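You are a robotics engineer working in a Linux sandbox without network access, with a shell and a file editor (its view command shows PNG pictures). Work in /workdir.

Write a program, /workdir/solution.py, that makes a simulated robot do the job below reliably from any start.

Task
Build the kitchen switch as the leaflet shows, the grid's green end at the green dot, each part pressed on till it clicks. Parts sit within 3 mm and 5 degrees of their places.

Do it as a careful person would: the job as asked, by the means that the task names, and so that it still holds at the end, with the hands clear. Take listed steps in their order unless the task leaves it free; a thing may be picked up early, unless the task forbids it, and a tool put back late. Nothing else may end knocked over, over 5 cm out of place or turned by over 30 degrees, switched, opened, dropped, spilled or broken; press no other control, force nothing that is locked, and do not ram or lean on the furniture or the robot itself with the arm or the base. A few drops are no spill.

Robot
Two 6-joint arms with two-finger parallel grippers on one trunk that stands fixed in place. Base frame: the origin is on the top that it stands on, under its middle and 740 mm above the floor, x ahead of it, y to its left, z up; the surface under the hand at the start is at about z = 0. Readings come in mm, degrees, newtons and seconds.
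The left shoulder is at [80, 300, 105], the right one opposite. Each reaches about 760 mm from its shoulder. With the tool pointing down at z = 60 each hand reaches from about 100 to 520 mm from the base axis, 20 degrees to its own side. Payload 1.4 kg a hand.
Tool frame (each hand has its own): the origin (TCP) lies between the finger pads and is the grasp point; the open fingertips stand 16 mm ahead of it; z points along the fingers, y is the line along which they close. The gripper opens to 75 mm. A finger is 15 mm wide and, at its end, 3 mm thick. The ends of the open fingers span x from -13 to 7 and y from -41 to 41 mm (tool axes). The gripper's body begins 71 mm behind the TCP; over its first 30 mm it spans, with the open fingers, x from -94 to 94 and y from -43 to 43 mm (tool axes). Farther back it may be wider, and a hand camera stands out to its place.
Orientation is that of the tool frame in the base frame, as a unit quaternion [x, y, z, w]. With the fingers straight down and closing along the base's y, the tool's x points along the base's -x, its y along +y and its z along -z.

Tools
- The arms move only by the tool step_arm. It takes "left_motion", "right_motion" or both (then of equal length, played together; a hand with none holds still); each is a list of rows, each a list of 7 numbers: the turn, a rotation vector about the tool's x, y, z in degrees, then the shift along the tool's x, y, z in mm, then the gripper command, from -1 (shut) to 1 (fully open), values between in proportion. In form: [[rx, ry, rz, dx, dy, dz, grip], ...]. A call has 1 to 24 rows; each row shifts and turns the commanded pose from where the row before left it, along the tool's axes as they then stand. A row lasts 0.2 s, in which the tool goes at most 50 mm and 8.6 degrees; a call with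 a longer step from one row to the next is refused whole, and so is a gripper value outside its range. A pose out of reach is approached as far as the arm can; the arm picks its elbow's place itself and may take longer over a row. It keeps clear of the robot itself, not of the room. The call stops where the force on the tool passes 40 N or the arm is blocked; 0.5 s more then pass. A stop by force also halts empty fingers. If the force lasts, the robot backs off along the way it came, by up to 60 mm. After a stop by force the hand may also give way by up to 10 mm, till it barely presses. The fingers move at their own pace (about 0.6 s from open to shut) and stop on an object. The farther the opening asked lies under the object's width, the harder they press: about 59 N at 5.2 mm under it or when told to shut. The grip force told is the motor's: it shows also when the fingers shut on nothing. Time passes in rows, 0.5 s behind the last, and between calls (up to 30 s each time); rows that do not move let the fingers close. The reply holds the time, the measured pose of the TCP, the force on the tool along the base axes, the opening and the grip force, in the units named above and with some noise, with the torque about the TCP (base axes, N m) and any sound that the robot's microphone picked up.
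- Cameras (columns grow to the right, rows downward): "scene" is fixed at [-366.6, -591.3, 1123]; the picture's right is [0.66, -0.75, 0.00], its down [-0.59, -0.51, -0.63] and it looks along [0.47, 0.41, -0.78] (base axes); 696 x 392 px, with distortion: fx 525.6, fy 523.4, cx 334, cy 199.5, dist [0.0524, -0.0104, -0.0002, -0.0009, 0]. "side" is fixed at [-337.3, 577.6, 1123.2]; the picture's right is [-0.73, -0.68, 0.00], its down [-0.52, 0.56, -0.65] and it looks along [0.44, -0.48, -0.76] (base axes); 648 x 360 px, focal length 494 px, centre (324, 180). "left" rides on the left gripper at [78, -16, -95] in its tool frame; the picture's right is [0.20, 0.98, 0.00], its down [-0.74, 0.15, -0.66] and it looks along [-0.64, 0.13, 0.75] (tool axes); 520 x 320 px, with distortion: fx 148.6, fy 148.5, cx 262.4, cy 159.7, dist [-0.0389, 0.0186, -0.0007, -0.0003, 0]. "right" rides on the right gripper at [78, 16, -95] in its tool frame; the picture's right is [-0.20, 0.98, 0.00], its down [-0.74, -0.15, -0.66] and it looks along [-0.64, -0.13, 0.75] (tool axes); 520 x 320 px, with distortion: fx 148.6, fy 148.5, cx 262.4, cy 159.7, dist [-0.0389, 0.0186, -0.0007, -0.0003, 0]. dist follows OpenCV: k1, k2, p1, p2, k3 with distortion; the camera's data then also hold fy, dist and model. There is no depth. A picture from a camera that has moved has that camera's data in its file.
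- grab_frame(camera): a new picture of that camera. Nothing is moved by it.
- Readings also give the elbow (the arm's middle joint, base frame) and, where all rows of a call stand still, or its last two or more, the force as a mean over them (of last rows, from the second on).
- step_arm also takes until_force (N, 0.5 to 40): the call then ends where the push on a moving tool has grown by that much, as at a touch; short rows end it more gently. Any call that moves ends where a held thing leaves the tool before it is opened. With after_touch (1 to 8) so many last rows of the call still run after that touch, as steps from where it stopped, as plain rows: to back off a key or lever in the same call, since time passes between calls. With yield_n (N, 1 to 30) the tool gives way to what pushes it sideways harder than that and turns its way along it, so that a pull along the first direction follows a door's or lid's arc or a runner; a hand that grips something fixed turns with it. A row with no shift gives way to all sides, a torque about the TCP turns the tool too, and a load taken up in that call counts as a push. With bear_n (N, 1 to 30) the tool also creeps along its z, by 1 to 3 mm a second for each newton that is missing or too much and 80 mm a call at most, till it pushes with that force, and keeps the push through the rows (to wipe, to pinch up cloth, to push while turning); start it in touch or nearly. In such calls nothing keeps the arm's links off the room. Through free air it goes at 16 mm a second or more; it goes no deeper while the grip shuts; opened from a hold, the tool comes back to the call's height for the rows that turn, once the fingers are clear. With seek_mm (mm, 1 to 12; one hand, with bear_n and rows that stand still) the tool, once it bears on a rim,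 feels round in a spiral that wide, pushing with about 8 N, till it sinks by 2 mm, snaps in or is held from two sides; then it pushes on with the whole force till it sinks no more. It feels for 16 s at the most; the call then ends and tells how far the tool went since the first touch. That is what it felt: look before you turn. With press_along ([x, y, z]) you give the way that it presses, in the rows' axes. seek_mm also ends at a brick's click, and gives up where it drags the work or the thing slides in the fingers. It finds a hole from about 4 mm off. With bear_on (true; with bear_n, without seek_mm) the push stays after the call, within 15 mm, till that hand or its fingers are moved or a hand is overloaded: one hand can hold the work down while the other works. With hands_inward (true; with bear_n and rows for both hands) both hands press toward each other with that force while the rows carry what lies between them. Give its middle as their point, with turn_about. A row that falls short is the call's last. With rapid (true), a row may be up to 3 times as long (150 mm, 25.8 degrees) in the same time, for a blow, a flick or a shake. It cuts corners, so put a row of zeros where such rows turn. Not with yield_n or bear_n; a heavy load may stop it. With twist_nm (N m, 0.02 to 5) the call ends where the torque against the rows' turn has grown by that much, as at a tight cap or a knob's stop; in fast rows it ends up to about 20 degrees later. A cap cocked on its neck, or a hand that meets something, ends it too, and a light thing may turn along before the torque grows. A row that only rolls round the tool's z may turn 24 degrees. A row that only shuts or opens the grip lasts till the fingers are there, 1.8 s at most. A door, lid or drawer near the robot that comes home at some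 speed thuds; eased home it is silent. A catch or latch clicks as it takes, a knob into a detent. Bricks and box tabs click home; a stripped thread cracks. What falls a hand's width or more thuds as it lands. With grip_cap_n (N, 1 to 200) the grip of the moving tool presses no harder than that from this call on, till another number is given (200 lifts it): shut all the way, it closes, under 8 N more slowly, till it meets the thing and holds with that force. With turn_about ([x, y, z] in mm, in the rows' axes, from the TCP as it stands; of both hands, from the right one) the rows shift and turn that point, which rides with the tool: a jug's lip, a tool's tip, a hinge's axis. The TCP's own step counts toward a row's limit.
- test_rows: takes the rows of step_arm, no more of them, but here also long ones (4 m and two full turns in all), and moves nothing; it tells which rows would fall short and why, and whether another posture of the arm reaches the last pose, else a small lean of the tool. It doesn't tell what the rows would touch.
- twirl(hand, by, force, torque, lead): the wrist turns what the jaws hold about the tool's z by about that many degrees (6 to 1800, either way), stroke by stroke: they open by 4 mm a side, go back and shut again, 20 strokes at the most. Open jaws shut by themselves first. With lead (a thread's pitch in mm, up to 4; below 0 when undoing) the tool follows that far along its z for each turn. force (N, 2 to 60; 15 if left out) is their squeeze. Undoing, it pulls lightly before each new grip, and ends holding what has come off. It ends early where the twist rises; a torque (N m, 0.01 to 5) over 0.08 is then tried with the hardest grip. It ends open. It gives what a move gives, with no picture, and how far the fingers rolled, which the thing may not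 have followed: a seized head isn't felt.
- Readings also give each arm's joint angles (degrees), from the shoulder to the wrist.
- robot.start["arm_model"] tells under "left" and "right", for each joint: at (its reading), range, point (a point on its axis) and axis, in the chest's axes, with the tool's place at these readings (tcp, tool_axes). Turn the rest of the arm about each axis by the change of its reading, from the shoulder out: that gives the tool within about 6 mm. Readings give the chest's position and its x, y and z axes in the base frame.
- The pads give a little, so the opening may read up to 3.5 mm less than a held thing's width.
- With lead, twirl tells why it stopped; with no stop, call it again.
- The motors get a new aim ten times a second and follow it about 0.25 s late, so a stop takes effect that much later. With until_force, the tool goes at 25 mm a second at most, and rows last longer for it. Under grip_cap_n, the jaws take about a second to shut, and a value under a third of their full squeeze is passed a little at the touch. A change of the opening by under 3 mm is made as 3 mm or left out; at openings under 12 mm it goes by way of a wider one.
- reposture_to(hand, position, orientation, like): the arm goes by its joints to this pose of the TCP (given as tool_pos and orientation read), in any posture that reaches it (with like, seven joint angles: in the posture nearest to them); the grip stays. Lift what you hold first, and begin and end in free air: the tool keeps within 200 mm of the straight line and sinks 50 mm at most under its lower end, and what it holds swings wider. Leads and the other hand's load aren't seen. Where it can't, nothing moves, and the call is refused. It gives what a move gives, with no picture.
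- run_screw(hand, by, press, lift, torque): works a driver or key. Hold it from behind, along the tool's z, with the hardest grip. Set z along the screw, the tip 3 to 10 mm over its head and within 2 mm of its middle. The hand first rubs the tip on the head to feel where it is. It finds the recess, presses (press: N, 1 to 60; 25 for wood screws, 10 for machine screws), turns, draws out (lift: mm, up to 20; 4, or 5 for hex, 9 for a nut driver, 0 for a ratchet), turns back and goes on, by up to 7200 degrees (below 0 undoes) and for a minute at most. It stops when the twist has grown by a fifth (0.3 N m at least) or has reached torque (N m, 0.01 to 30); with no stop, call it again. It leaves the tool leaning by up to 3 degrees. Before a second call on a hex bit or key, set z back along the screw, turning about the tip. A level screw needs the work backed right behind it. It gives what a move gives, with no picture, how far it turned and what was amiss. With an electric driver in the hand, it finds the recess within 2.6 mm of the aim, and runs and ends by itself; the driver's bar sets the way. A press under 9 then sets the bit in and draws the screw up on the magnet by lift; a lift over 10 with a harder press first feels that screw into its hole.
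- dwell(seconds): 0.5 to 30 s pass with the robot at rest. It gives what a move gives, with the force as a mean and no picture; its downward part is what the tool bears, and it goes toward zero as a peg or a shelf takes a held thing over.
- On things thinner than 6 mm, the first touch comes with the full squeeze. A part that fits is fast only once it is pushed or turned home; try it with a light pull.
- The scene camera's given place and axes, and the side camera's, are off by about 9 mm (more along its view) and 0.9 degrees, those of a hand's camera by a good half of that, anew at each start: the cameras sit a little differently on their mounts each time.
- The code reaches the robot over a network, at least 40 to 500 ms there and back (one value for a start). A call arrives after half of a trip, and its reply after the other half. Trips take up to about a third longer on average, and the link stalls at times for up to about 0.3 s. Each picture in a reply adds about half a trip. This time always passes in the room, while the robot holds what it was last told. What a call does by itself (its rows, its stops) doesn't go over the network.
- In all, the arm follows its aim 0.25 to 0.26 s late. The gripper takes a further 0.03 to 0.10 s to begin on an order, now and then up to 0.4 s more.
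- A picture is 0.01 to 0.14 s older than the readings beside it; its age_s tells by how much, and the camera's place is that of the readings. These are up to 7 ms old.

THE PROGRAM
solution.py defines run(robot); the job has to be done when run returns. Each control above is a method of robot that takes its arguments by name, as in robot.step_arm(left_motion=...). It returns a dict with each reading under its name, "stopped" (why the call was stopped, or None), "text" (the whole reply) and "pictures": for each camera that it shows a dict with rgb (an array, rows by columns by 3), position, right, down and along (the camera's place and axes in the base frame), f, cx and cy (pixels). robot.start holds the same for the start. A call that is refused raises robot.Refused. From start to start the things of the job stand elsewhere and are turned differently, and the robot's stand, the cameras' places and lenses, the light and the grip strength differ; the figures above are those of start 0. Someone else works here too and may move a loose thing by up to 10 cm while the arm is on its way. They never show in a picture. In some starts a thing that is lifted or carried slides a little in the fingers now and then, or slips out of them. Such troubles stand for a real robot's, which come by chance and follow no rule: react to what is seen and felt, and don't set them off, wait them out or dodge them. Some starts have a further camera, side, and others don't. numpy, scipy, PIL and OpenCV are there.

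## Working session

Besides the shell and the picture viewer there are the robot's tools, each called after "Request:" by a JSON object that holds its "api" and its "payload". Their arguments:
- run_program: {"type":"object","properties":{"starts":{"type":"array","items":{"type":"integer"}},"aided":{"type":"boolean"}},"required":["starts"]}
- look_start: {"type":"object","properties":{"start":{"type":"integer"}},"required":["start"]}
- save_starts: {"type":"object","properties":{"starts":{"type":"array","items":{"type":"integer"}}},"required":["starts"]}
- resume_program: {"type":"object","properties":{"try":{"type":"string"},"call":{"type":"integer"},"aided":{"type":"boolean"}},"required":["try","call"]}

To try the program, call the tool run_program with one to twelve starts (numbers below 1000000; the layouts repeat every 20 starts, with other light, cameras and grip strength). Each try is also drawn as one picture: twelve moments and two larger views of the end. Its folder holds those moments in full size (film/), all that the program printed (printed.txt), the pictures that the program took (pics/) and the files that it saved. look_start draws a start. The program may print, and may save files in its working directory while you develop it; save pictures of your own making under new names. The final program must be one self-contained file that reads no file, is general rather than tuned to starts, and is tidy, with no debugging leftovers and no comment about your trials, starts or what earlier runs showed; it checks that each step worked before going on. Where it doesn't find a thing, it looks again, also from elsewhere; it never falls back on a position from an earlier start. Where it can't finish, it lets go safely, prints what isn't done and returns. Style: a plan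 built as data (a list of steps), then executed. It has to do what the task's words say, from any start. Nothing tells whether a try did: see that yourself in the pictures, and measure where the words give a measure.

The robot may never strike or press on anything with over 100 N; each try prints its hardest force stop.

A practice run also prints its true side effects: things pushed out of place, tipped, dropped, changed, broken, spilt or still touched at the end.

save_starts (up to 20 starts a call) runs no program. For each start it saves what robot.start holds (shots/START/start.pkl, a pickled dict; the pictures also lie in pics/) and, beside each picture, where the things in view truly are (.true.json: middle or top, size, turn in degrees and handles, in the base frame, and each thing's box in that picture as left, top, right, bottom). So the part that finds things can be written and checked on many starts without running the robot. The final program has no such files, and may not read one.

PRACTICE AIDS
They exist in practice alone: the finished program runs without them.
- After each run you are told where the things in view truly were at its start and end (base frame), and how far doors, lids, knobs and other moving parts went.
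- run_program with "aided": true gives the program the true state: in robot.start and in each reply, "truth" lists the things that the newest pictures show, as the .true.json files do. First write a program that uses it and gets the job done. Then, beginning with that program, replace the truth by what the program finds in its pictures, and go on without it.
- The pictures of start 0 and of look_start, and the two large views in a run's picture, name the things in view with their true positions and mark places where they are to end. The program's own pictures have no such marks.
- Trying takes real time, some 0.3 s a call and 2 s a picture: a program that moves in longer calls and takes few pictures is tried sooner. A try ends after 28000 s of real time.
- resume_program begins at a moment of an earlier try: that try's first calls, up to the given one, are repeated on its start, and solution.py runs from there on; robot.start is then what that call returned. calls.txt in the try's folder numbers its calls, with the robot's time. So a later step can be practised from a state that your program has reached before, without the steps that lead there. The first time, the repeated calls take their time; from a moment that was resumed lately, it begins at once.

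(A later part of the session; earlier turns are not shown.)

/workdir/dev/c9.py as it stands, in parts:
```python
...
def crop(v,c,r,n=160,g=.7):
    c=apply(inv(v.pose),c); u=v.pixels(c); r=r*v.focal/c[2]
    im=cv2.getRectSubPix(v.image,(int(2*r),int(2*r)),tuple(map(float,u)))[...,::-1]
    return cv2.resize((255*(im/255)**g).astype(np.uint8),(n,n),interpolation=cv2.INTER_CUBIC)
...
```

Request:
{"api": "run_program", "payload": {"starts": [40,41,42,43,45,46,53,58]}}

```text
start 40: the program ran to its end; ended at 1715 s after 721 calls; force stops 0; side effects: none; picture: runs/037_start40/film.png
truly, at the start (base frame, mm): switch mounting block middle [295.0, -37.0, 23.0], turned -43.0 degrees; switch grid middle [424.0, 296.0, 17.0], turned -108.0 degrees; dimmer module middle [266.0, -375.0, 21.0], turned 112.0 degrees; black switch module middle [319.0, -360.0, 20.0], turned -7.0 degrees; red switch module middle [227.0, -316.0, 20.0], turned -164.0 degrees; fuse module middle [436.0, -293.0, 20.0], turned -44.0 degrees; switch cover plate middle [263.0, 181.0, 16.0], turned -4.0 degrees; fuse carrier middle [418.0, -340.0, 16.0], turned -111.0 degrees; dimmer knob middle [397.0, -390.0, 12.0], turned -150.0 degrees; switch module board middle [330.0, -280.0, 13.0], turned -90.0 degrees; switch frame board middle [340.0, 233.0, 9.0], turned -87.0 degrees; switch leaflet middle [583.0, -17.0, 133.0], turned -91.0 degrees
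truly, at the end (base frame, mm): switch mounting block middle [295.0, -37.0, 23.0], turned -43.0 degrees; switch grid middle [295.0, -37.0, 47.0], turned -43.0 degrees; dimmer module middle [268.0, -12.0, 53.0], turned -43.0 degrees; black switch module middle [286.0, -29.0, 49.0], turned -43.0 degrees; red switch module middle [304.0, -46.0, 49.0], turned 137.0 degrees; fuse module middle [322.0, -62.0, 48.0], turned -42.0 degrees; switch cover plate middle [295.0, -37.0, 52.0], turned -43.0 degrees; fuse carrier middle [322.0, -62.0, 64.0], turned 138.0 degrees; dimmer knob middle [268.0, -12.0, 74.0], turned -89.0 degrees; switch module board middle [330.0, -280.0, 13.0], turned -90.0 degrees; switch frame board middle [340.0, 233.0, 9.0], turned -87.0 degrees
fit knob: the knob is held upside down
fit knob: there is no way to take the knob
Done.

start 41: the program ran to its end; ended at 1806 s after 782 calls; force stops 0; side effects: none; picture: runs/037_start41/film.png
truly, at the start (base frame, mm): switch mounting block middle [244.0, -83.0, 23.0], turned 154.0 degrees; switch grid middle [388.0, 257.0, 16.0], turned 71.0 degrees; dimmer module middle [227.0, -416.0, 21.0], turned -19.0 degrees; black switch module middle [433.0, -424.0, 20.0], turned -98.0 degrees; red switch module middle [425.0, -290.0, 20.0], turned 41.0 degrees; fuse module middle [327.0, -432.0, 20.0], turned -123.0 degrees; switch cover plate middle [221.0, 241.0, 16.0], turned 44.0 degrees; fuse carrier middle [276.0, -352.0, 16.0], turned 166.0 degrees; dimmer knob middle [222.0, -314.0, 17.0], turned 29.0 degrees; switch module board middle [331.0, -337.0, 13.0], turned -90.0 degrees; switch frame board middle [292.0, 212.0, 9.0], turned -84.0 degrees; switch leaflet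 middle [561.0, 8.0, 133.0], turned -88.0 degrees
truly, at the end (base frame, mm): switch mounting block middle [244.0, -83.0, 23.0], turned 154.0 degrees; switch grid middle [244.0, -83.0, 47.0], turned 154.0 degrees; dimmer module middle [277.0, -98.0, 53.0], turned 154.0 degrees; black switch module middle [255.0, -88.0, 49.0], turned 155.0 degrees; red switch module middle [233.0, -77.0, 49.0], turned 155.0 degrees; fuse module middle [211.0, -67.0, 48.0], turned -26.0 degrees; switch cover plate middle [244.0, -83.0, 52.0], turned -26.0 degrees; fuse carrier middle [211.0, -67.0, 64.0], turned 154.0 degrees; dimmer knob middle [277.0, -98.0, 74.0], turned 51.0 degrees; switch module board middle [331.0, -337.0, 13.0], turned -90.0 degrees; switch frame board middle [292.0, 212.0, 9.0], turned -84.0 degrees
fit cover: the cover doesn't go in
Done.

start 42: the program ran to its end; ended at 1828 s after 713 calls; force stops 0; side effects: none; picture: runs/037_start42/film.png
truly, at the start (base frame, mm): switch mounting block middle [346.0, 111.0, 23.0], turned -9.0 degrees; switch grid middle [418.0, 374.0, 17.0], turned -92.0 degrees; dimmer module middle [264.0, -121.0, 21.0], turned 62.0 degrees; black switch module middle [235.0, -271.0, 20.0], turned 15.0 degrees; red switch module middle [405.0, -124.0, 20.0], turned -98.0 degrees; fuse module middle [426.0, -209.0, 20.0], turned 163.0 degrees; switch cover plate middle [248.0, 391.0, 16.0], turned 141.0 degrees; fuse carrier middle [376.0, -278.0, 16.0], turned 87.0 degrees; dimmer knob middle [279.0, -235.0, 17.0], turned 158.0 degrees; switch frame board middle [331.0, 344.0, 9.0], turned -77.0 degrees; switch module board middle [333.0, -192.0, 13.0], turned -94.0 degrees; switch leaflet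 middle [594.0, 55.0, 133.0], turned -91.0 degrees
truly, at the end (base frame, mm): switch mounting block middle [346.0, 111.0, 23.0], turned -9.0 degrees; switch grid middle [346.0, 111.0, 47.0], turned -9.0 degrees; dimmer module middle [310.0, 117.0, 53.0], turned 171.0 degrees; black switch module middle [334.0, 113.0, 49.0], turned 171.0 degrees; red switch module middle [358.0, 109.0, 49.0], turned 171.0 degrees; fuse module middle [382.0, 105.0, 48.0], turned 171.0 degrees; switch cover plate middle [346.0, 111.0, 52.0], turned 171.0 degrees; fuse carrier middle [382.0, 105.0, 64.0], turned 171.0 degrees; dimmer knob middle [310.0, 117.0, 75.0], turned -29.0 degrees; switch frame board middle [331.0, 344.0, 9.0], turned -77.0 degrees; switch module board middle [333.0, -192.0, 13.0], turned -94.0 degrees
Done.

start 43: the program ran to its end; ended at 1918 s after 807 calls; force stops 0; side effects: none; picture: runs/037_start43/film.png
truly, at the start (base frame, mm): switch mounting block middle [244.0, 11.0, 23.0], turned 180.0 degrees; switch grid middle [343.0, 311.0, 18.0], turned -73.0 degrees; dimmer module middle [378.0, -324.0, 21.0], turned 11.0 degrees; black switch module middle [289.0, -254.0, 20.0], turned 172.0 degrees; red switch module middle [254.0, -197.0, 20.0], turned -69.0 degrees; fuse module middle [317.0, -321.0, 20.0], turned -18.0 degrees; switch cover plate middle [191.0, 242.0, 16.0], turned 54.0 degrees; fuse carrier middle [280.0, -158.0, 16.0], turned -86.0 degrees; dimmer knob middle [226.0, -142.0, 17.0], turned -17.0 degrees; switch frame board middle [292.0, 269.0, 9.0], turned -94.0 degrees; switch module board middle [288.0, -237.0, 13.0], turned -87.0 degrees; switch leaflet middle [548.0, 11.0, 133.0],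 turned -92.0 degrees
truly, at the end (base frame, mm): switch mounting block middle [238.0, 66.0, 23.0], turned -178.0 degrees; switch grid middle [238.0, 66.0, 47.0], turned -178.0 degrees; dimmer module middle [274.0, 67.0, 53.0], turned -179.0 degrees; black switch module middle [250.0, 66.0, 49.0], turned -178.0 degrees; red switch module middle [225.0, 65.0, 49.0], turned -179.0 degrees; fuse module middle [201.0, 65.0, 48.0], turned 2.0 degrees; switch cover plate middle [238.0, 66.0, 52.0], turned -178.0 degrees; fuse carrier middle [201.0, 65.0, 64.0], turned -178.0 degrees; dimmer knob middle [274.0, 67.0, 74.0], turned 162.0 degrees; switch module board middle [290.0, -236.0, 13.0], turned -86.0 degrees; switch frame board middle [292.0, 269.0, 9.0], turned -94.0 degrees
survey table: the right arm's views of the block don't agree
Done.

start 45: the program ran to its end; ended at 1681 s after 706 calls; force stops 0; side effects: none; picture: runs/037_start45/film.png
truly, at the start (base frame, mm): switch mounting block middle [252.0, 80.0, 23.0], turned -166.0 degrees; switch grid middle [374.0, 393.0, 16.0], turned -131.0 degrees; dimmer module middle [338.0, -160.0, 21.0], turned -104.0 degrees; black switch module middle [428.0, -278.0, 20.0], turned 0.0 degrees; red switch module middle [309.0, -91.0, 20.0], turned -157.0 degrees; fuse module middle [274.0, -294.0, 16.0], turned -90.0 degrees; switch cover plate middle [225.0, 313.0, 16.0], turned -132.0 degrees; fuse carrier middle [369.0, -197.0, 16.0], turned 61.0 degrees; dimmer knob middle [436.0, -119.0, 17.0], turned -139.0 degrees; switch frame board middle [318.0, 371.0, 9.0], turned -77.0 degrees; switch module board middle [330.0, -180.0, 13.0], turned -90.0 degrees; switch leaflet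 middle [601.0, -10.0, 133.0], turned -91.0 degrees
truly, at the end (base frame, mm): switch mounting block middle [252.0, 80.0, 23.0], turned -166.0 degrees; switch grid middle [252.0, 80.0, 47.0], turned -166.0 degrees; dimmer module middle [287.0, 89.0, 53.0], turned -167.0 degrees; black switch module middle [264.0, 83.0, 49.0], turned -166.0 degrees; red switch module middle [240.0, 77.0, 49.0], turned -166.0 degrees; fuse module middle [216.0, 71.0, 48.0], turned -166.0 degrees; switch cover plate middle [252.0, 80.0, 52.0], turned 13.0 degrees; fuse carrier middle [216.0, 71.0, 64.0], turned -167.0 degrees; dimmer knob middle [288.0, 89.0, 74.0], turned 51.0 degrees; switch frame board middle [318.0, 371.0, 9.0], turned -77.0 degrees; switch module board middle [325.0, -177.0, 13.0], turned -90.0 degrees
Done.

start 46: the program ran to its end; ended at 2027 s after 829 calls; force stops 0; side effects: none; picture: runs/037_start46/film.png
truly, at the start (base frame, mm): switch mounting block middle [249.0, -115.0, 23.0], turned -30.0 degrees; switch grid middle [364.0, 132.0, 19.0], turned -94.0 degrees; dimmer module middle [341.0, -484.0, 19.0], turned -104.0 degrees; black switch module middle [299.0, -399.0, 20.0], turned 134.0 degrees; red switch module middle [373.0, -295.0, 20.0], turned 110.0 degrees; fuse module middle [412.0, -486.0, 17.0], turned -78.0 degrees; switch cover plate middle [279.0, 222.0, 16.0], turned 92.0 degrees; fuse carrier middle [420.0, -405.0, 16.0], turned 101.0 degrees; dimmer knob middle [225.0, -257.0, 10.0], turned -178.0 degrees; switch module board middle [319.0, -377.0, 13.0], turned -89.0 degrees; switch leaflet middle [583.0, -222.0, 133.0], turned -93.0 degrees; switch frame board middle [314.0, 135.0,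 9.0], turned -94.0 degrees
truly, at the end (base frame, mm): switch mounting block middle [249.0, -115.0, 23.0], turned -30.0 degrees; switch grid middle [249.0, -115.0, 47.0], turned -30.0 degrees; dimmer module middle [217.0, -97.0, 53.0], turned -30.0 degrees; black switch module middle [238.0, -109.0, 49.0], turned -31.0 degrees; red switch module middle [260.0, -122.0, 49.0], turned 150.0 degrees; fuse module middle [281.0, -134.0, 48.0], turned -31.0 degrees; switch cover plate middle [249.0, -115.0, 52.0], turned 150.0 degrees; fuse carrier middle [281.0, -134.0, 64.0], turned 149.0 degrees; dimmer knob middle [217.0, -97.0, 74.0], turned -111.0 degrees; switch module board middle [319.0, -377.0, 13.0], turned -89.0 degrees; switch frame board middle [304.0, 139.0, 9.0], turned -93.0 degrees; switch leaflet middle [583.0, -222.0, 133.0], turned -93.0 degrees
fit grid: the grid slipped out of the fingers
Done.

start 53: the program ran to its end; ended at 2051 s after 847 calls; force stops 0; side effects: none; picture: runs/037_start53/film.png
truly, at the start (base frame, mm): switch mounting block middle [258.0, 47.0, 23.0], turned -164.0 degrees; switch grid middle [396.0, 324.0, 19.0], turned -96.0 degrees; dimmer module middle [313.0, -242.0, 21.0], turned 28.0 degrees; black switch module middle [237.0, -107.0, 20.0], turned -92.0 degrees; red switch module middle [315.0, -181.0, 20.0], turned -66.0 degrees; fuse module middle [416.0, -294.0, 16.0], turned -87.0 degrees; switch cover plate middle [265.0, 348.0, 16.0], turned -13.0 degrees; fuse carrier middle [240.0, -153.0, 16.0], turned 7.0 degrees; dimmer knob middle [368.0, -68.0, 10.0], turned -171.0 degrees; switch frame board middle [346.0, 330.0, 9.0], turned -96.0 degrees; switch module board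 middle [320.0, -185.0, 13.0], turned -87.0 degrees; switch leaflet middle [603.0, 123.0, 133.0], turned -91.0 degrees
truly, at the end (base frame, mm): switch mounting block middle [258.0, 47.0, 23.0], turned -164.0 degrees; switch grid middle [258.0, 47.0, 47.0], turned -164.0 degrees; dimmer module middle [293.0, 57.0, 53.0], turned -164.0 degrees; black switch module middle [270.0, 51.0, 49.0], turned 16.0 degrees; red switch module middle [246.0, 44.0, 49.0], turned -164.0 degrees; fuse module middle [223.0, 37.0, 48.0], turned -164.0 degrees; switch cover plate middle [258.0, 47.0, 52.0], turned -164.0 degrees; dimmer knob middle [293.0, 57.0, 74.0], turned -109.0 degrees; switch frame board middle [345.0, 329.0, 9.0], turned -97.0 degrees; switch module board middle [320.0, -185.0, 13.0], turned -87.0 degrees; switch leaflet middle [603.0, 123.0, 133.0], turned -91.0 degrees
fit fuse carrier: the left arm fell short of its path
fit fuse carrier: the left arm fell short of its path
fit fuse carrier: the left arm fell short of its path
Done.

start 58: the program ran to its end; ended at 2118 s after 763 calls; force stops 0; side effects: none; picture: runs/037_start58/film.png
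truly, at the start (base frame, mm): switch mounting block middle [236.0, 19.0, 23.0], turned 144.0 degrees; switch grid middle [388.0, 218.0, 19.0], turned 157.0 degrees; dimmer module middle [415.0, -337.0, 19.0], turned -76.0 degrees; black switch module middle [434.0, -262.0, 20.0], turned 46.0 degrees; red switch module middle [319.0, -147.0, 20.0], turned -164.0 degrees; fuse module middle [327.0, -287.0, 20.0], turned 112.0 degrees; switch cover plate middle [243.0, 266.0, 16.0], turned -89.0 degrees; fuse carrier middle [259.0, -181.0, 16.0], turned -26.0 degrees; dimmer knob middle [439.0, -172.0, 17.0], turned 171.0 degrees; switch frame board middle [336.0, 288.0, 9.0], turned -98.0 degrees; switch module board middle [330.0, -230.0, 13.0], turned -90.0 degrees; switch leaflet middle [576.0, 38.0, 133.0], turned -90.0 degrees
truly, at the end (base frame, mm): switch mounting block middle [236.0, 19.0, 23.0], turned 144.0 degrees; switch grid middle [236.0, 19.0, 47.0], turned 144.0 degrees; dimmer module middle [265.0, -2.0, 53.0], turned 144.0 degrees; black switch module middle [246.0, 12.0, 49.0], turned -36.0 degrees; red switch module middle [226.0, 27.0, 50.0], turned -36.0 degrees; fuse module middle [206.0, 41.0, 48.0], turned -36.0 degrees; switch cover plate middle [236.0, 19.0, 52.0], turned -36.0 degrees; fuse carrier middle [206.0, 41.0, 64.0], turned -37.0 degrees; dimmer knob middle [265.0, -2.0, 74.0], turned 51.0 degrees; switch frame board middle [336.0, 288.0, 9.0], turned -98.0 degrees; switch module board middle [334.0, -234.0, 13.0], turned -90.0 degrees; switch leaflet middle [576.0, 38.0, 133.0], turned -90.0 degrees
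fit fuse module: the fingers didn't get round the fuse module
fit fuse module: the fingers didn't get round the fuse module
fit fuse module: the fingers didn't get round the fuse module
fit fuse module: the fingers didn't get round the fuse module
Done.
```

View /workdir/runs/037_start53/film.png

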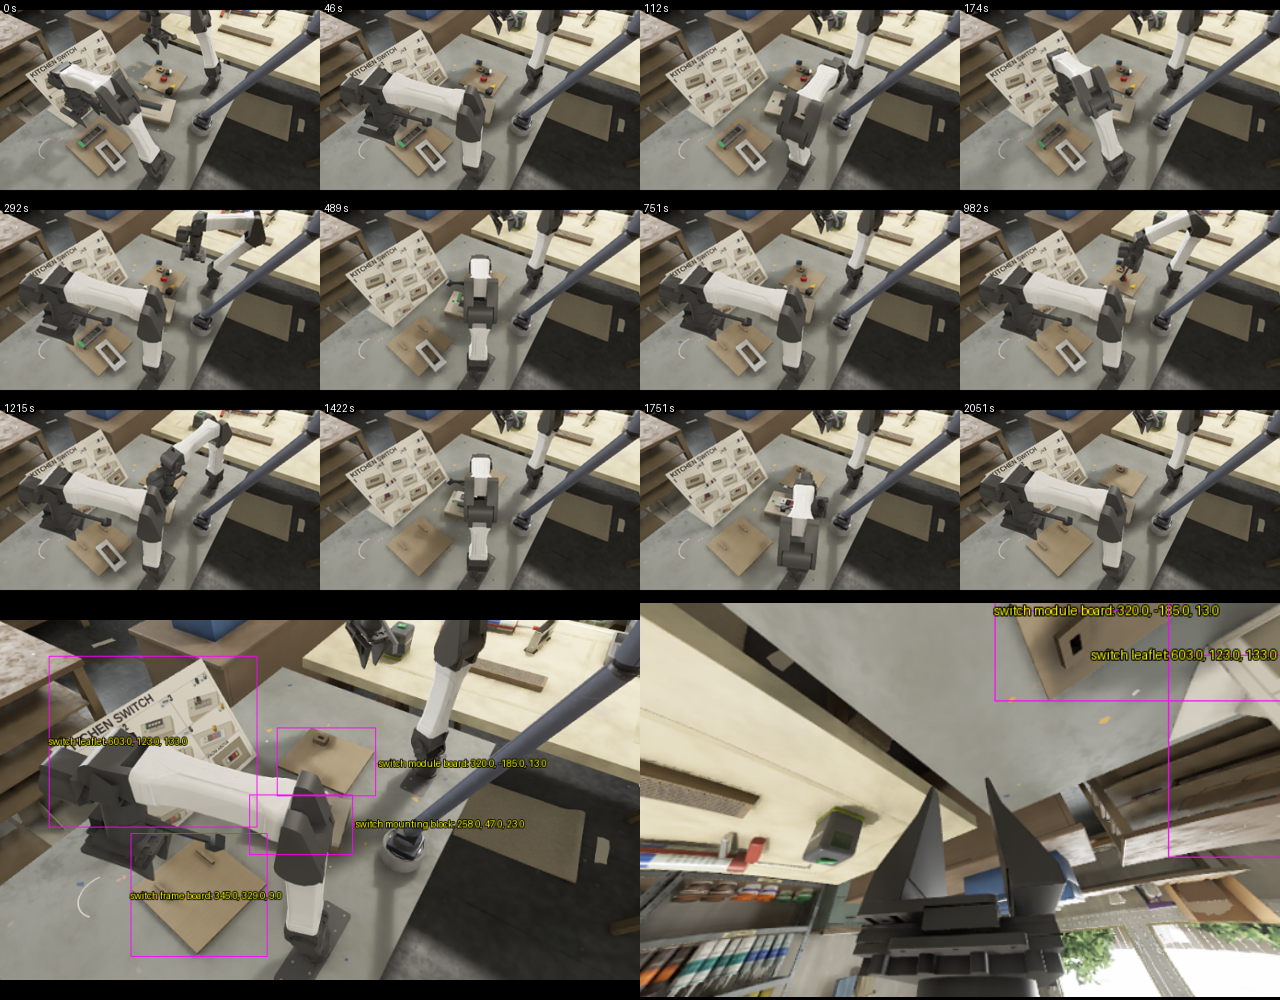

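```bash
cd /workdir; ls runs/037_start53 runs/037_start53/film; ls runs/037_start53/pics | tail -12; cat runs/037_start53/printed.txt; tail -40 runs/037_start53/calls.txt | cut -c1-200
```

```text
runs/037_start53:
calls.txt
film
film.png
pics
printed.txt
solution.py

runs/037_start53/film:
00_0s.png
01_46s.png
02_112s.png
03_174s.png
04_292s.png
05_489s.png
06_751s.png
07_982s.png
08_1215s.png
09_1422s.png
10_1751s.png
11_2051s.png
880_right.json
880_right.png
891_left.json
891_left.png
902_left.json
902_left.png
904_left.json
904_left.png
907_left.json
907_left.png
909_left.json
909_left.png
fit fuse carrier: the left arm fell short of its path
fit fuse carrier: the left arm fell short of its path
fit fuse carrier: the left arm fell short of its path
Done.
808 1965.2 s step_arm
809 1967.6 s step_arm
810 1968.8 s step_arm
811 1968.9 s grab_frame
812 1969.9 s step_arm
813 1972.5 s step_arm
814 1972.6 s grab_frame
815 1978.5 s step_arm
816 1981.8 s step_arm
817 1981.9 s grab_frame
818 1984.3 s step_arm
819 1986.5 s step_arm
820 1988.9 s step_arm
821 1990.0 s step_arm
822 1991.0 s step_arm
823 1993.6 s step_arm
824 1999.0 s step_arm
825 2004.5 s step_arm
826 2006.6 s step_arm
827 2007.6 s step_arm
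828 2007.7 s grab_frame
829 2010.1 s step_arm
830 2012.3 s step_arm
831 2014.4 s step_arm
832 2015.8 s step_arm
833 2017.2 s step_arm
834 2018.6 s step_arm
835 2019.8 s step_arm
836 2022.3 s step_arm
837 2023.3 s step_arm
838 2027.0 s step_arm
839 2027.0 s grab_frame
840 2031.4 s step_arm
841 2031.4 s grab_frame
842 2037.2 s step_arm
843 2040.7 s step_arm
844 2040.8 s grab_frame
845 2044.3 s step_arm
846 2044.4 s grab_frame
847 2050.7 s step_arm
```

```bash
cd /workdir; cat > dev/last.py <<'EOF'
import sys,glob,os,re
from PIL import Image
run=sys.argv[1]; n=int(sys.argv[2]) if len(sys.argv)>2 else 4
ims=[]
for s in sys.argv[3:]:
    fs=sorted(glob.glob(f'runs/{run}_start{s}/pics/*.png'),key=lambda f:int(os.path.basename(f).split('_')[0]))
    ims+= [(s,f) for f in fs[-n:]]
from PIL import ImageDraw
cols=2 if len(ims)<=4 else 3
W,H=(600,369) if cols==2 else (400,246)
M=Image.new('RGB',(cols*W,((len(ims)+cols-1)//cols)*H))
for i,(s,f) in enumerate(ims):
    im=Image.open(f).convert('RGB')
    w,h=im.size
    im=im.crop((w//2-130,h//2-110,w//2+130,h//2+50)).resize((W,H),Image.LANCZOS)
    ImageDraw.Draw(im).text((4,4),f'{s} {os.path.basename(f)}',fill=(255,255,0))
    M.paste(im,((i%cols)*W,(i//cols)*H))
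M.save('/tmp/last.png')
EOF
python3 dev/last.py 037 4 53
```

```text
(no output)
```

View /tmp/last.png

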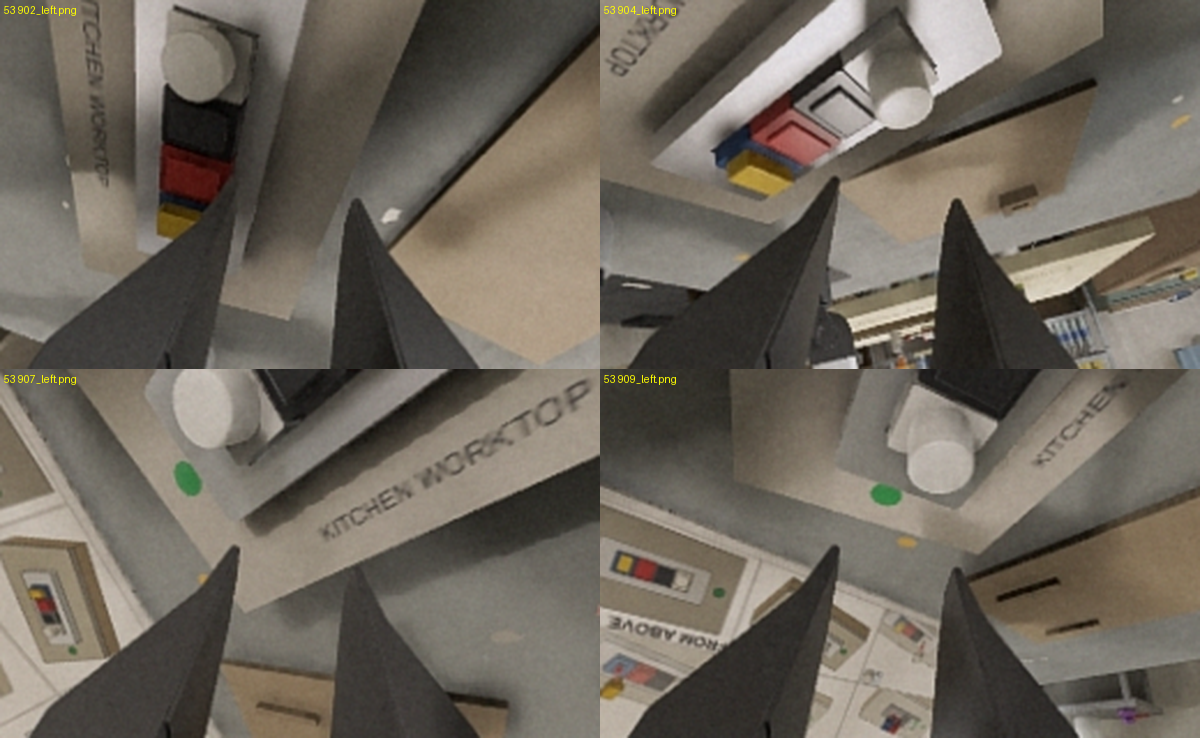

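```bash
cd /workdir; cp solution.py dev/v037.py; wc -l src/*.py; sed -n 1,420p src/s13_fit.py
```

```text
   105 src/s10_parts.py
   264 src/s11_plan.py
   185 src/s12_scout.py
   371 src/s13_fit.py
    56 src/s14_job.py
   164 src/s1_geo.py
   127 src/s2_solid.py
    91 src/s3_models.py
   151 src/s4_view.py
   132 src/s5_search.py
   381 src/s6_arm.py
   162 src/s7_room.py
   130 src/s8_calib.py
   115 src/s9_survey.py
  2434 total
from s12_scout import *  # DEV


# ------------------------------------------------------------------------------- handling

HOVER, SHOVE, MOST_SHOVES = 28.0, 30.0, 5
GRIPPED, SLID, SET_IN = spread(1, 0.4, 1, 0.7, 1.5, 0.7), spread(4, 0.8, 4, 2, 12, 2), spread(1, 1, 3, 3, 3, 2)
PECKS = [(0, 0), (0, 0), (0.9, 0), (-0.8, 0.7), (0.1, -1.3), (0.9, 1.2)]
GENTLE_FORCE = 14
PRYING_GRASPS = side_grasps(48.1, (9, -6.7, 8), (0,))
PRYING_ROLLS = [(roll, -5) for roll in (0, 3, 6, 9, 12, 15, 18, 22, 28, 36)]
PRYING_LIFT = [(36, 12), (18, 20), (0, 28), (0, 45)]


def footprint(shape, low):
    """The corners of a shape's outline, at a height."""
    x, y, _ = shape.size / 2
    return np.array([(a * x, b * y, low) for a in (-1, 1) for b in (-1, 1)])


def held_above(arm, place):
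    """How far a held part is above a place."""
    return (arm.tool @ arm.grasp)[2, 3] - place[2, 3]


class Fitter:
    """Takes parts, carries them, sets them in and presses them home."""

    def __init__(self, room, scout):
        self.room, self.scout, self.barred = room, scout, []
        self.taken_from, self.known_grasp, self.sound_grasp = None, None, True
        self.presses = self.shoves = self.old_clicks = 0

    @property
    def clicked(self):
        """Whether the part in work has clicked."""
        return self.room.clicks > self.old_clicks

    def fit(self, part):
        """Brings a part to its seat, by way of as many rests as it takes."""
        for arm in self.room.arms:
            self.room.back_off(arm)
        for _ in range(16):
            holders = [arm for arm in self.room.arms if arm.held is part]
            if holders:
                self.carry(*holders)
                continue
            self.open_hands()
            self.scout.inspect(part)
            if self.is_home(part):
                self.scout.add_to_block(part)
                self.barred, self.presses, self.shoves, self.old_clicks = [], 0, 0, self.room.clicks
                return
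            if part.in_place(self.scout.block, part.pose) and (self.presses < 2 or self.clicked):
                self.press(part)
            elif self.scout.wedged(part):
                self.pry(part)
            else:
                self.take(part)
        raise Trouble(f"the {part.name} didn't get to its place")

    def is_home(self, part):
        """A part is home if it has clicked and is seen on its seat, or if it lies flush and no press moves it."""
        aside, above, angle = part.off_seat(self.scout.block, part.pose)
        note("  HOME?", part.name, "%.2f %.1f %.1f %.1f" % (part.merit, aside, above, angle), self.clicked, self.presses)  # DEV
        if self.clicked:
            seated = aside < 3 and abs(above) < 3 and angle < 5
            return seated or self.presses > 2 and part.in_place(self.scout.block, part.pose)
        if self.presses >= 2 and aside < 1.5 and abs(above) < 1 and angle < 4:
            print(f"the {part.name} lies flush, but no click was heard")
            return True
        return False

    def open_hands(self):
        for arm in self.room.arms:
            if arm.opening < 25:
                arm.set_opening(40)

    def plan(self, part):
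        planner = Planner(self.room, self.scout.block, part, self.barred, self.sound_grasp)
        leg = planner.first_leg()
        note("  plan %.2f" % planner.best[0], *["%s%+d(z%d o%d)" % (planner.holds[c][0].name[0], angle_between((planner.poses[r] @ planner.holds[c][1].pose)[:3, 2], -UP) * np.sign((planner.poses[r] @ planner.holds[c][1].pose)[2, 0] + 1e-4), apply(planner.poses[r], part.shape.corners)[:, 2].min() + .5, planner.holds[c][1].opening) for r, c in planner.best[1]])  # DEV
        return leg

    def hover(self, arm, tool, height):
        goal = arm.joints_for(tool)
        if arm.leeway(goal) < 1:
            raise NoWay(f"the {arm.name} arm can't reach that far")
        self.room.make_room_for(arm)
        self.room.travel(arm, arm.raised(goal, height))

    def spot(self, part, pose, views):
        """Corrects a lying part's pose by the views of the hand that is about to take it."""
        others = self.scout.blockers(part)
        fit = Fit(part.shape, part.pose, views, spread(1, 1, 1, 1.2, 1.2, 1.2), NEAR[1:], others, pose, VIEW_SLACK * 4)
        note("   spot %.2f %.2f" % (fit.score, fit.matches[0].share), untwist(inv(pose) @ fit.pose, part.shape.middle))  # DEV
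        shot("spot", views[-1:], [(part.shape, fit.pose)])  # DEV
        if fit.score < 0.08 or part.shape.mismatch(pose, fit.pose) > 7:
            raise Trouble(f"the {part.name} isn't seen where it should be")
        part.pose = fit.pose

    def reach(self, arm, part, grasp):
        """Lowers the open fingers round a part."""
        pose = part.pose
        self.hover(arm, pose @ grasp.pose, 45)
        above = arm.look()
        self.spot(part, pose, [above])
        pads = np.array([FINGERTIPS + (0, y, z) for y in (-25, 25) for z in (0, -20)])
        allowed = np.maximum((2.4, 2.4, 1.8), 3.5 * np.abs(grasp.pose[:3, 1]))
        for attempt in range(3):
            arm.descend(arm.line_up(arm.joints_for(part.pose @ grasp.pose), pads, 1.0), 1.0)
            self.spot(part, pose, [above, arm.look()])
            miss = apply(inv(part.pose) @ arm.tool, FINGERTIPS) - apply(grasp.pose, FINGERTIPS)
            note("   miss", miss)  # DEV
            if (np.abs(miss) < allowed * (1 + attempt / 4)).all():
                return
            arm.lift(40)
            if np.linalg.norm(miss) > 7:
                break
        raise Trouble(f"the fingers didn't get round the {part.name}")

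    def grip(self, arm, part, grasp):
        """Shuts the fingers on a part and checks by their opening that they have it."""
        self.barred.append((arm, part.pose @ grasp.pose))
        arm.set_opening(grasp.opening)
        self.reach(arm, part, grasp)
        slip = untwist(inv(arm.tool) @ part.pose @ grasp.pose) * (1, 0, 1, 0, 1, 0)
        arm.set_opening(0)
        note("   opening", arm.opening, grasp.width)  # DEV
        if not -4.5 < arm.opening - grasp.width < 1.5:
            arm.set_opening(grasp.opening)
            arm.lift(45)
            raise Trouble(f"the {part.name} wasn't caught well")
        arm.held, arm.held_width, arm.loose_opening = part, arm.opening, grasp.opening
        arm.grasp = self.known_grasp = twist(slip) @ inv(grasp.pose)
        self.taken_from, self.sound_grasp, self.presses, part.offered = part.pose, True, 0, False

    def take(self, part):
        """Picks a part up by the first grasp of its best chain."""
        try:
            arm, part.pose, grasp, _, _ = self.plan(part)
        except NoWay:
            if self.shoves == MOST_SHOVES:
                raise
            self.shoves += 1
            self.shove(part)
            return
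        self.grip(arm, part, grasp)
        arm.lift(45)
        self.check_grasp(arm, arm.look())
        self.barred.pop()

    def shove(self, part):
        """Pushes a part that can't be taken where it lies toward open ground, with the shut fingers."""
        def stroke(arm, heading, roll):
            behind = ((corners - foot) @ heading[:3, 0]).min() - 9
            return [arm.joints_for(shift(*foot) @ heading @ shift(behind + x, 0, 4) @ roll @ TIPS_DOWN)
                    for x in np.linspace(0, SHOVE + 5, 5)]

        def ease(arm, heading, roll):
            path, way = stroke(arm, heading, roll), heading[:, 0] * SHOVE
            if min(self.room.gauge(arm, 0)(path[0]), *map(self.room.gauge(arm, 0, others), path)) < 1.5:
                return -np.inf
            gaps = [gap_to(body + way * share, *thing) for share in (0.3, 0.6, 1) for thing in others]
            fall = foot[2] - support_heights(corners + way[:3], others).min()
            return 2 * min(gaps) + min(gaps[-len(others):]) - 2 * fall + 0.2 * min(map(arm.leeway, path))

        corners, others = apply(part.pose, part.shape.hull.corners), self.room.obstacles([part])
        foot, body = np.r_[part.middle[:2], corners[:, 2].min()], lifted_outline(part.shape, part.pose)
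        options = itertools.product(self.room.arms, yaws(0, 360, 20), yaws(90, 271, 90))
        best = max(options, key=lambda option: ease(*option))
        if ease(*best) == -np.inf:
            raise NoWay(f"there is no way to take the {part.name}")
        arm, path = best[0], stroke(*best)
        note("  shove", arm.name, bearing(best[1][:, 0]), ease(*best))  # DEV
        self.hover(arm, arm.tool_at(path[0]), 40)
        arm.set_opening(0)
        arm.descend(arm.line_up(path[0], [FINGERTIPS], 1.0), 1.0)
        arm.follow(path[1:], 6, free=False)
        arm.follow([path[-2]], 6, free=False)
        arm.lift(45)
        part.pose = shift(*best[1][:3, 0] * SHOVE) @ part.pose

    def pry(self, grid):
        """Rolls the grid out from between the ribs, toward the board's long side, so that the board stays down."""
        def way(arm, grasp, stages=PRYING_ROLLS + PRYING_LIFT):
            side = np.sign((inv(grid.pose) @ board.pose)[1, 3])
            edge = shift(0, 26 * side, -8)
            poses = [shift(0, 0, height) @ grid.pose @ edge @ turn(-side * roll, 0, 0) @ inv(edge)
                     for roll, height in stages]
            return [arm.joints_for(pose @ grasp) for pose in poses]

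        def ease(arm, grasp):
            path = way(arm, grasp.pose)
            clearance = self.room.gauge(arm, grasp.opening, self.room.obstacles([grid, board]))
            return min(*map(arm.leeway, path), *(3 * clearance(joints) for joints in path), 20) - grasp.cost

        board = self.scout.frame_board
        arm, grasp = max(itertools.product(self.room.arms, PRYING_GRASPS), key=lambda pair: ease(*pair))
        note("  pry", arm.name, ease(arm, grasp))  # DEV
        if ease(arm, grasp) < -8:
            raise NoWay("there is no room to pry the grid loose")
        self.grip(arm, grid, grasp)
        for stages in [[stage] for stage in PRYING_ROLLS] + [PRYING_LIFT]:
            path = [joints for joints in way(arm, inv(arm.grasp), stages) if arm.leeway(joints) > 1.5]
            if path:
                arm.follow(path, 7, free=False)
            note("   pry", stages[0], arm.force)  # DEV
        view = arm.look()
        self.check_grasp(arm, view)
        if self.scout.board_follows(grid, self.taken_from, view):
            self.put_down(arm, self.taken_from)
            raise Trouble("the board came along with the grid")
        self.barred.pop()

    def check_grasp(self, arm, view):
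        """Measures how the part sits in the fingers, where it may have slid."""
        part, guess = arm.held, view.tool @ self.known_grasp
        self.known_before = self.known_grasp  # DEV
        axes = np.kron(np.eye(2), self.known_grasp[:3, :3])
        fit = Fit(part.shape, guess, [view], axes.T @ GRIPPED @ axes, NEAR[2:], slack=RIGID)
        slid = best_of(Fit(part.shape, shift(0, 0, -drop) @ guess, [view], axes.T @ SLID @ axes, NEAR, (), guess, RIGID)
                       for drop in (0, 4, 8))
        note("   slip? %.2f" % slid.score, untwist(inv(guess) @ slid.pose, part.shape.middle))  # DEV
        note("   grasp %.2f %.2f" % (fit.score, fit.matches[0].share), untwist(inv(guess) @ fit.pose, part.shape.middle), arm.opening)  # DEV
        if slid.score > 1.25 * fit.score + 0.05 and slid.matches[0].distance(fit.pose) > 2:
            fit, self.known_grasp = slid, inv(view.tool) @ slid.pose
            note("   SLID")  # DEV
        shot("grasp", [view], [(part.shape, fit.pose)])  # DEV
        arm.grasp, part.pose = inv(view.tool) @ fit.pose, fit.pose
        if part.shape is KNOB and bore_vote([view], part.pose) < -1:
            arm.grasp = self.known_grasp = arm.grasp @ END_OVER_END
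            self.taken_from, part.pose = self.taken_from @ END_OVER_END, part.pose @ END_OVER_END
            raise Trouble("the knob is held upside down")

    def let_go(self, arm):
        part = arm.held
        arm.relax()
        part.pose, arm.held = arm.tool @ arm.grasp, None
        arm.set_opening(arm.loose_opening)
        arm.lift(45)

    def carry(self, arm):
        """Brings a held part to its seat or its next rest, or else back to where it was taken."""
        try:
            leg = self.plan(arm.held)
        except NoWay:
            self.barred += [(arm, self.taken_from @ inv(arm.grasp))] * 2
            self.put_down(arm, self.taken_from)
            raise
        self.barred.append((arm, leg.stop @ inv(arm.grasp)))
        if leg.final:
            self.set_in(arm, inv(self.scout.block.pose) @ leg.stop)
        else:
            self.put_down(arm, leg.stop)
            self.barred.pop()

    def put_down(self, arm, rest):
        """Lowers the held part till it stands at a rest, and lets it go."""
        part = arm.held
        self.hover(arm, rest @ inv(arm.grasp), 35)
        self.check_grasp(arm, arm.look())
        goal = arm.line_up(arm.joints_for(rest @ inv(arm.grasp)), apply(arm.grasp, footprint(part.shape, 0)), 2.0)
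        arm.lower(arm.raised(goal, -5))
        note("   put down", untwist(inv(rest) @ arm.tool @ arm.grasp, part.shape.middle), (arm.tool @ arm.grasp)[2, 3] - rest[2, 3])  # DEV
        if held_above(arm, rest) > 8 and rest is not self.taken_from:
            raise Trouble(f"something is in the way of putting the {part.name} down")
        self.let_go(arm)

    def peck(self, arm, seat, offset):
        """Lowers the held part onto what takes it; returns its seat as seen and how far above that it stops."""
        part, view = arm.held, arm.look()
        self.check_grasp(arm, view)
        seat = self.scout.block_in(view, [(part.shape, part.pose)]) @ seat
        goal = arm.joints_for(shift(*offset, part.entry) @ seat @ inv(arm.grasp))
        if arm.leeway(goal) < 1:
            raise NoWay(f"the {arm.name} arm can't reach that far")
        foot = footprint(part.shape, part.shape.corners[:, 2].min())
        arm.lower(arm.raised(arm.line_up(goal, apply(arm.grasp, foot), 0.5), -min(part.entry + 4, 12)))
        note("   peck %.1f %.1f" % offset, untwist(inv(seat) @ arm.tool @ arm.grasp), "lead", arm.aim - arm.joints)  # DEV
        above = held_above(arm, seat)
        if above > part.depth:
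            self.push(arm, apply(arm.tool @ arm.grasp, foot.mean(0)), (3, 6))
            note("   pushed", untwist(inv(seat) @ arm.tool @ arm.grasp))  # DEV
        return seat, min(above, held_above(arm, seat))

    def set_in(self, arm, place):
        """Tries the held part on its place on the block till it sinks in, lets it go and presses it."""
        part, arm.held.offered = arm.held, True
        self.hover(arm, self.scout.block.pose @ shift(0, 0, part.entry) @ place @ inv(arm.grasp), HOVER)
        for offset in PECKS:
            seat, above = self.peck(arm, place, offset)
            if above < part.depth or self.clicked:
                break
            arm.lift(HOVER * 0.6)
        else:
            self.sound_grasp = False
            raise Trouble(f"the {part.name} doesn't go in")
        if above > 3 and not self.clicked:
            heights = np.linspace(above, 0, 5)[1:]
            line = [arm.joints_for(shift(0, 0, height) @ seat @ inv(arm.grasp)) for height in heights]
            if min(map(arm.leeway, line)) > 1:
                arm.follow(line, 5, free=False)
            note("   slid", untwist(inv(seat) @ arm.tool @ arm.grasp), "lead", arm.aim - arm.joints)  # DEV
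            self.push(arm, apply(seat, (0, 0, 5)), (6,))
        self.let_go(arm)
        if not self.clicked:
            self.press(part)

    def push(self, arm, point, forces, highest=np.inf):
        """Pushes harder and harder till there is a new click.

        While the tool is above the highest, the push stays gentle: a jam up there would give way with a bang.
        """
        base, clicks = arm.joints, self.room.clicks
        for force in forces:
            if force > GENTLE_FORCE and arm.tool[2, 3] > highest:
                note("    too high", arm.tool[2, 3] - highest)  # DEV
                break
            if arm.bear(base, point, force)["stopped"] or self.room.clicks > clicks:
                break
            note("    push", force, arm.tool[:3, 3], arm.force)  # DEV
        arm.relax()

    def pressing_hand(self, part):
        """The arm and the tool's pose on the block that suit best to press a part."""
        def ease(arm, tool):
            tool = self.scout.block.pose @ tool
            joints = arm.joints_for(tool)
            if arm.leeway(joints) < 3:
                return -99
            leeway = min(arm.leeway(joints), arm.leeway(arm.strained(joints, apply(tool, FINGERTIPS), 40)) + 5)
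            clearance = self.room.gauge(arm, part.tips.opening, self.room.obstacles([part, self.scout.block]))(joints)
            return min(leeway, 15) + min(clearance, 10) + 2 * (not arm.parked) - 0.4 * angle_between(tool[:3, 2], -UP)

        tools = [part.seat @ shift(0, 0, part.tips.height) @ yaw @ turn(0, lean, 0) @ TIPS_DOWN
                 for yaw in yaws(0, 360, 45 if part.shape is KNOB else 180) for lean in (0, 8, -8, 16, -16)]
        return max(itertools.product(self.room.arms, tools), key=lambda pair: ease(*pair))

    def press(self, part):
        """Presses a part that stands in its place home with the fingertips."""
        block, (arm, tool) = self.scout.block, self.pressing_hand(part)
        self.hover(arm, block.pose @ tool, HOVER + part.entry / 2)
        arm.set_opening(part.tips.opening)
        view = arm.look()
        seen = self.scout.block_in(view, [(part.shape, part.pose)])
        guesses = [seen @ shift(0, 0, height) @ part.seat for height in np.arange(1, part.entry, 5)]
        others = [(block.shape, shift(0, 0, -1.5) @ seen)]
        fit = best_of(Fit(part.shape, guess, [view], SET_IN, NEAR[1:], others, slack=RIGID) for guess in guesses)
        note("   stands %.2f %.2f" % (fit.score, fit.matches[0].share), untwist(inv(seen @ part.seat) @ fit.pose))  # DEV
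        shot("stands", [view], [(part.shape, fit.pose)])  # DEV
        self.presses += 1
        if fit.score < 0.1 and self.presses == 1:
            raise Trouble(f"the {part.name} isn't seen in its place")
        tips = FINGERTIPS + np.array([(0, -15, 0), (0, 15, 0)])
        goal = arm.line_up(arm.joints_for(shift(0, 0, 2) @ seen @ tool), tips, 0.9)
        arm.lower(arm.raised(goal, -4))
        note("   touch", untwist(inv(seen @ tool) @ arm.tool, FINGERTIPS), "lead", arm.aim - arm.joints)  # DEV
        hardest = part.tips.force + 12 * (self.presses > 1 and not self.clicked)
        self.push(arm, apply(arm.tool, FINGERTIPS), range(8, hardest + 1, 6), (seen @ tool)[2, 3] + part.catch)
        note("   pressed", untwist(inv(seen @ tool) @ arm.tool, FINGERTIPS))  # DEV
        arm.lift(45)
        part.pose = block.pose @ part.seat

    def clear_hands(self):
        """Puts back what a hand still holds and takes both hands away from the work."""
        for arm in sorted(self.room.arms, key=lambda arm: arm.parked):
            self.room.back_off(arm)
            if arm.held:
                self.put_down(arm, self.taken_from)
            self.room.park(arm)
```

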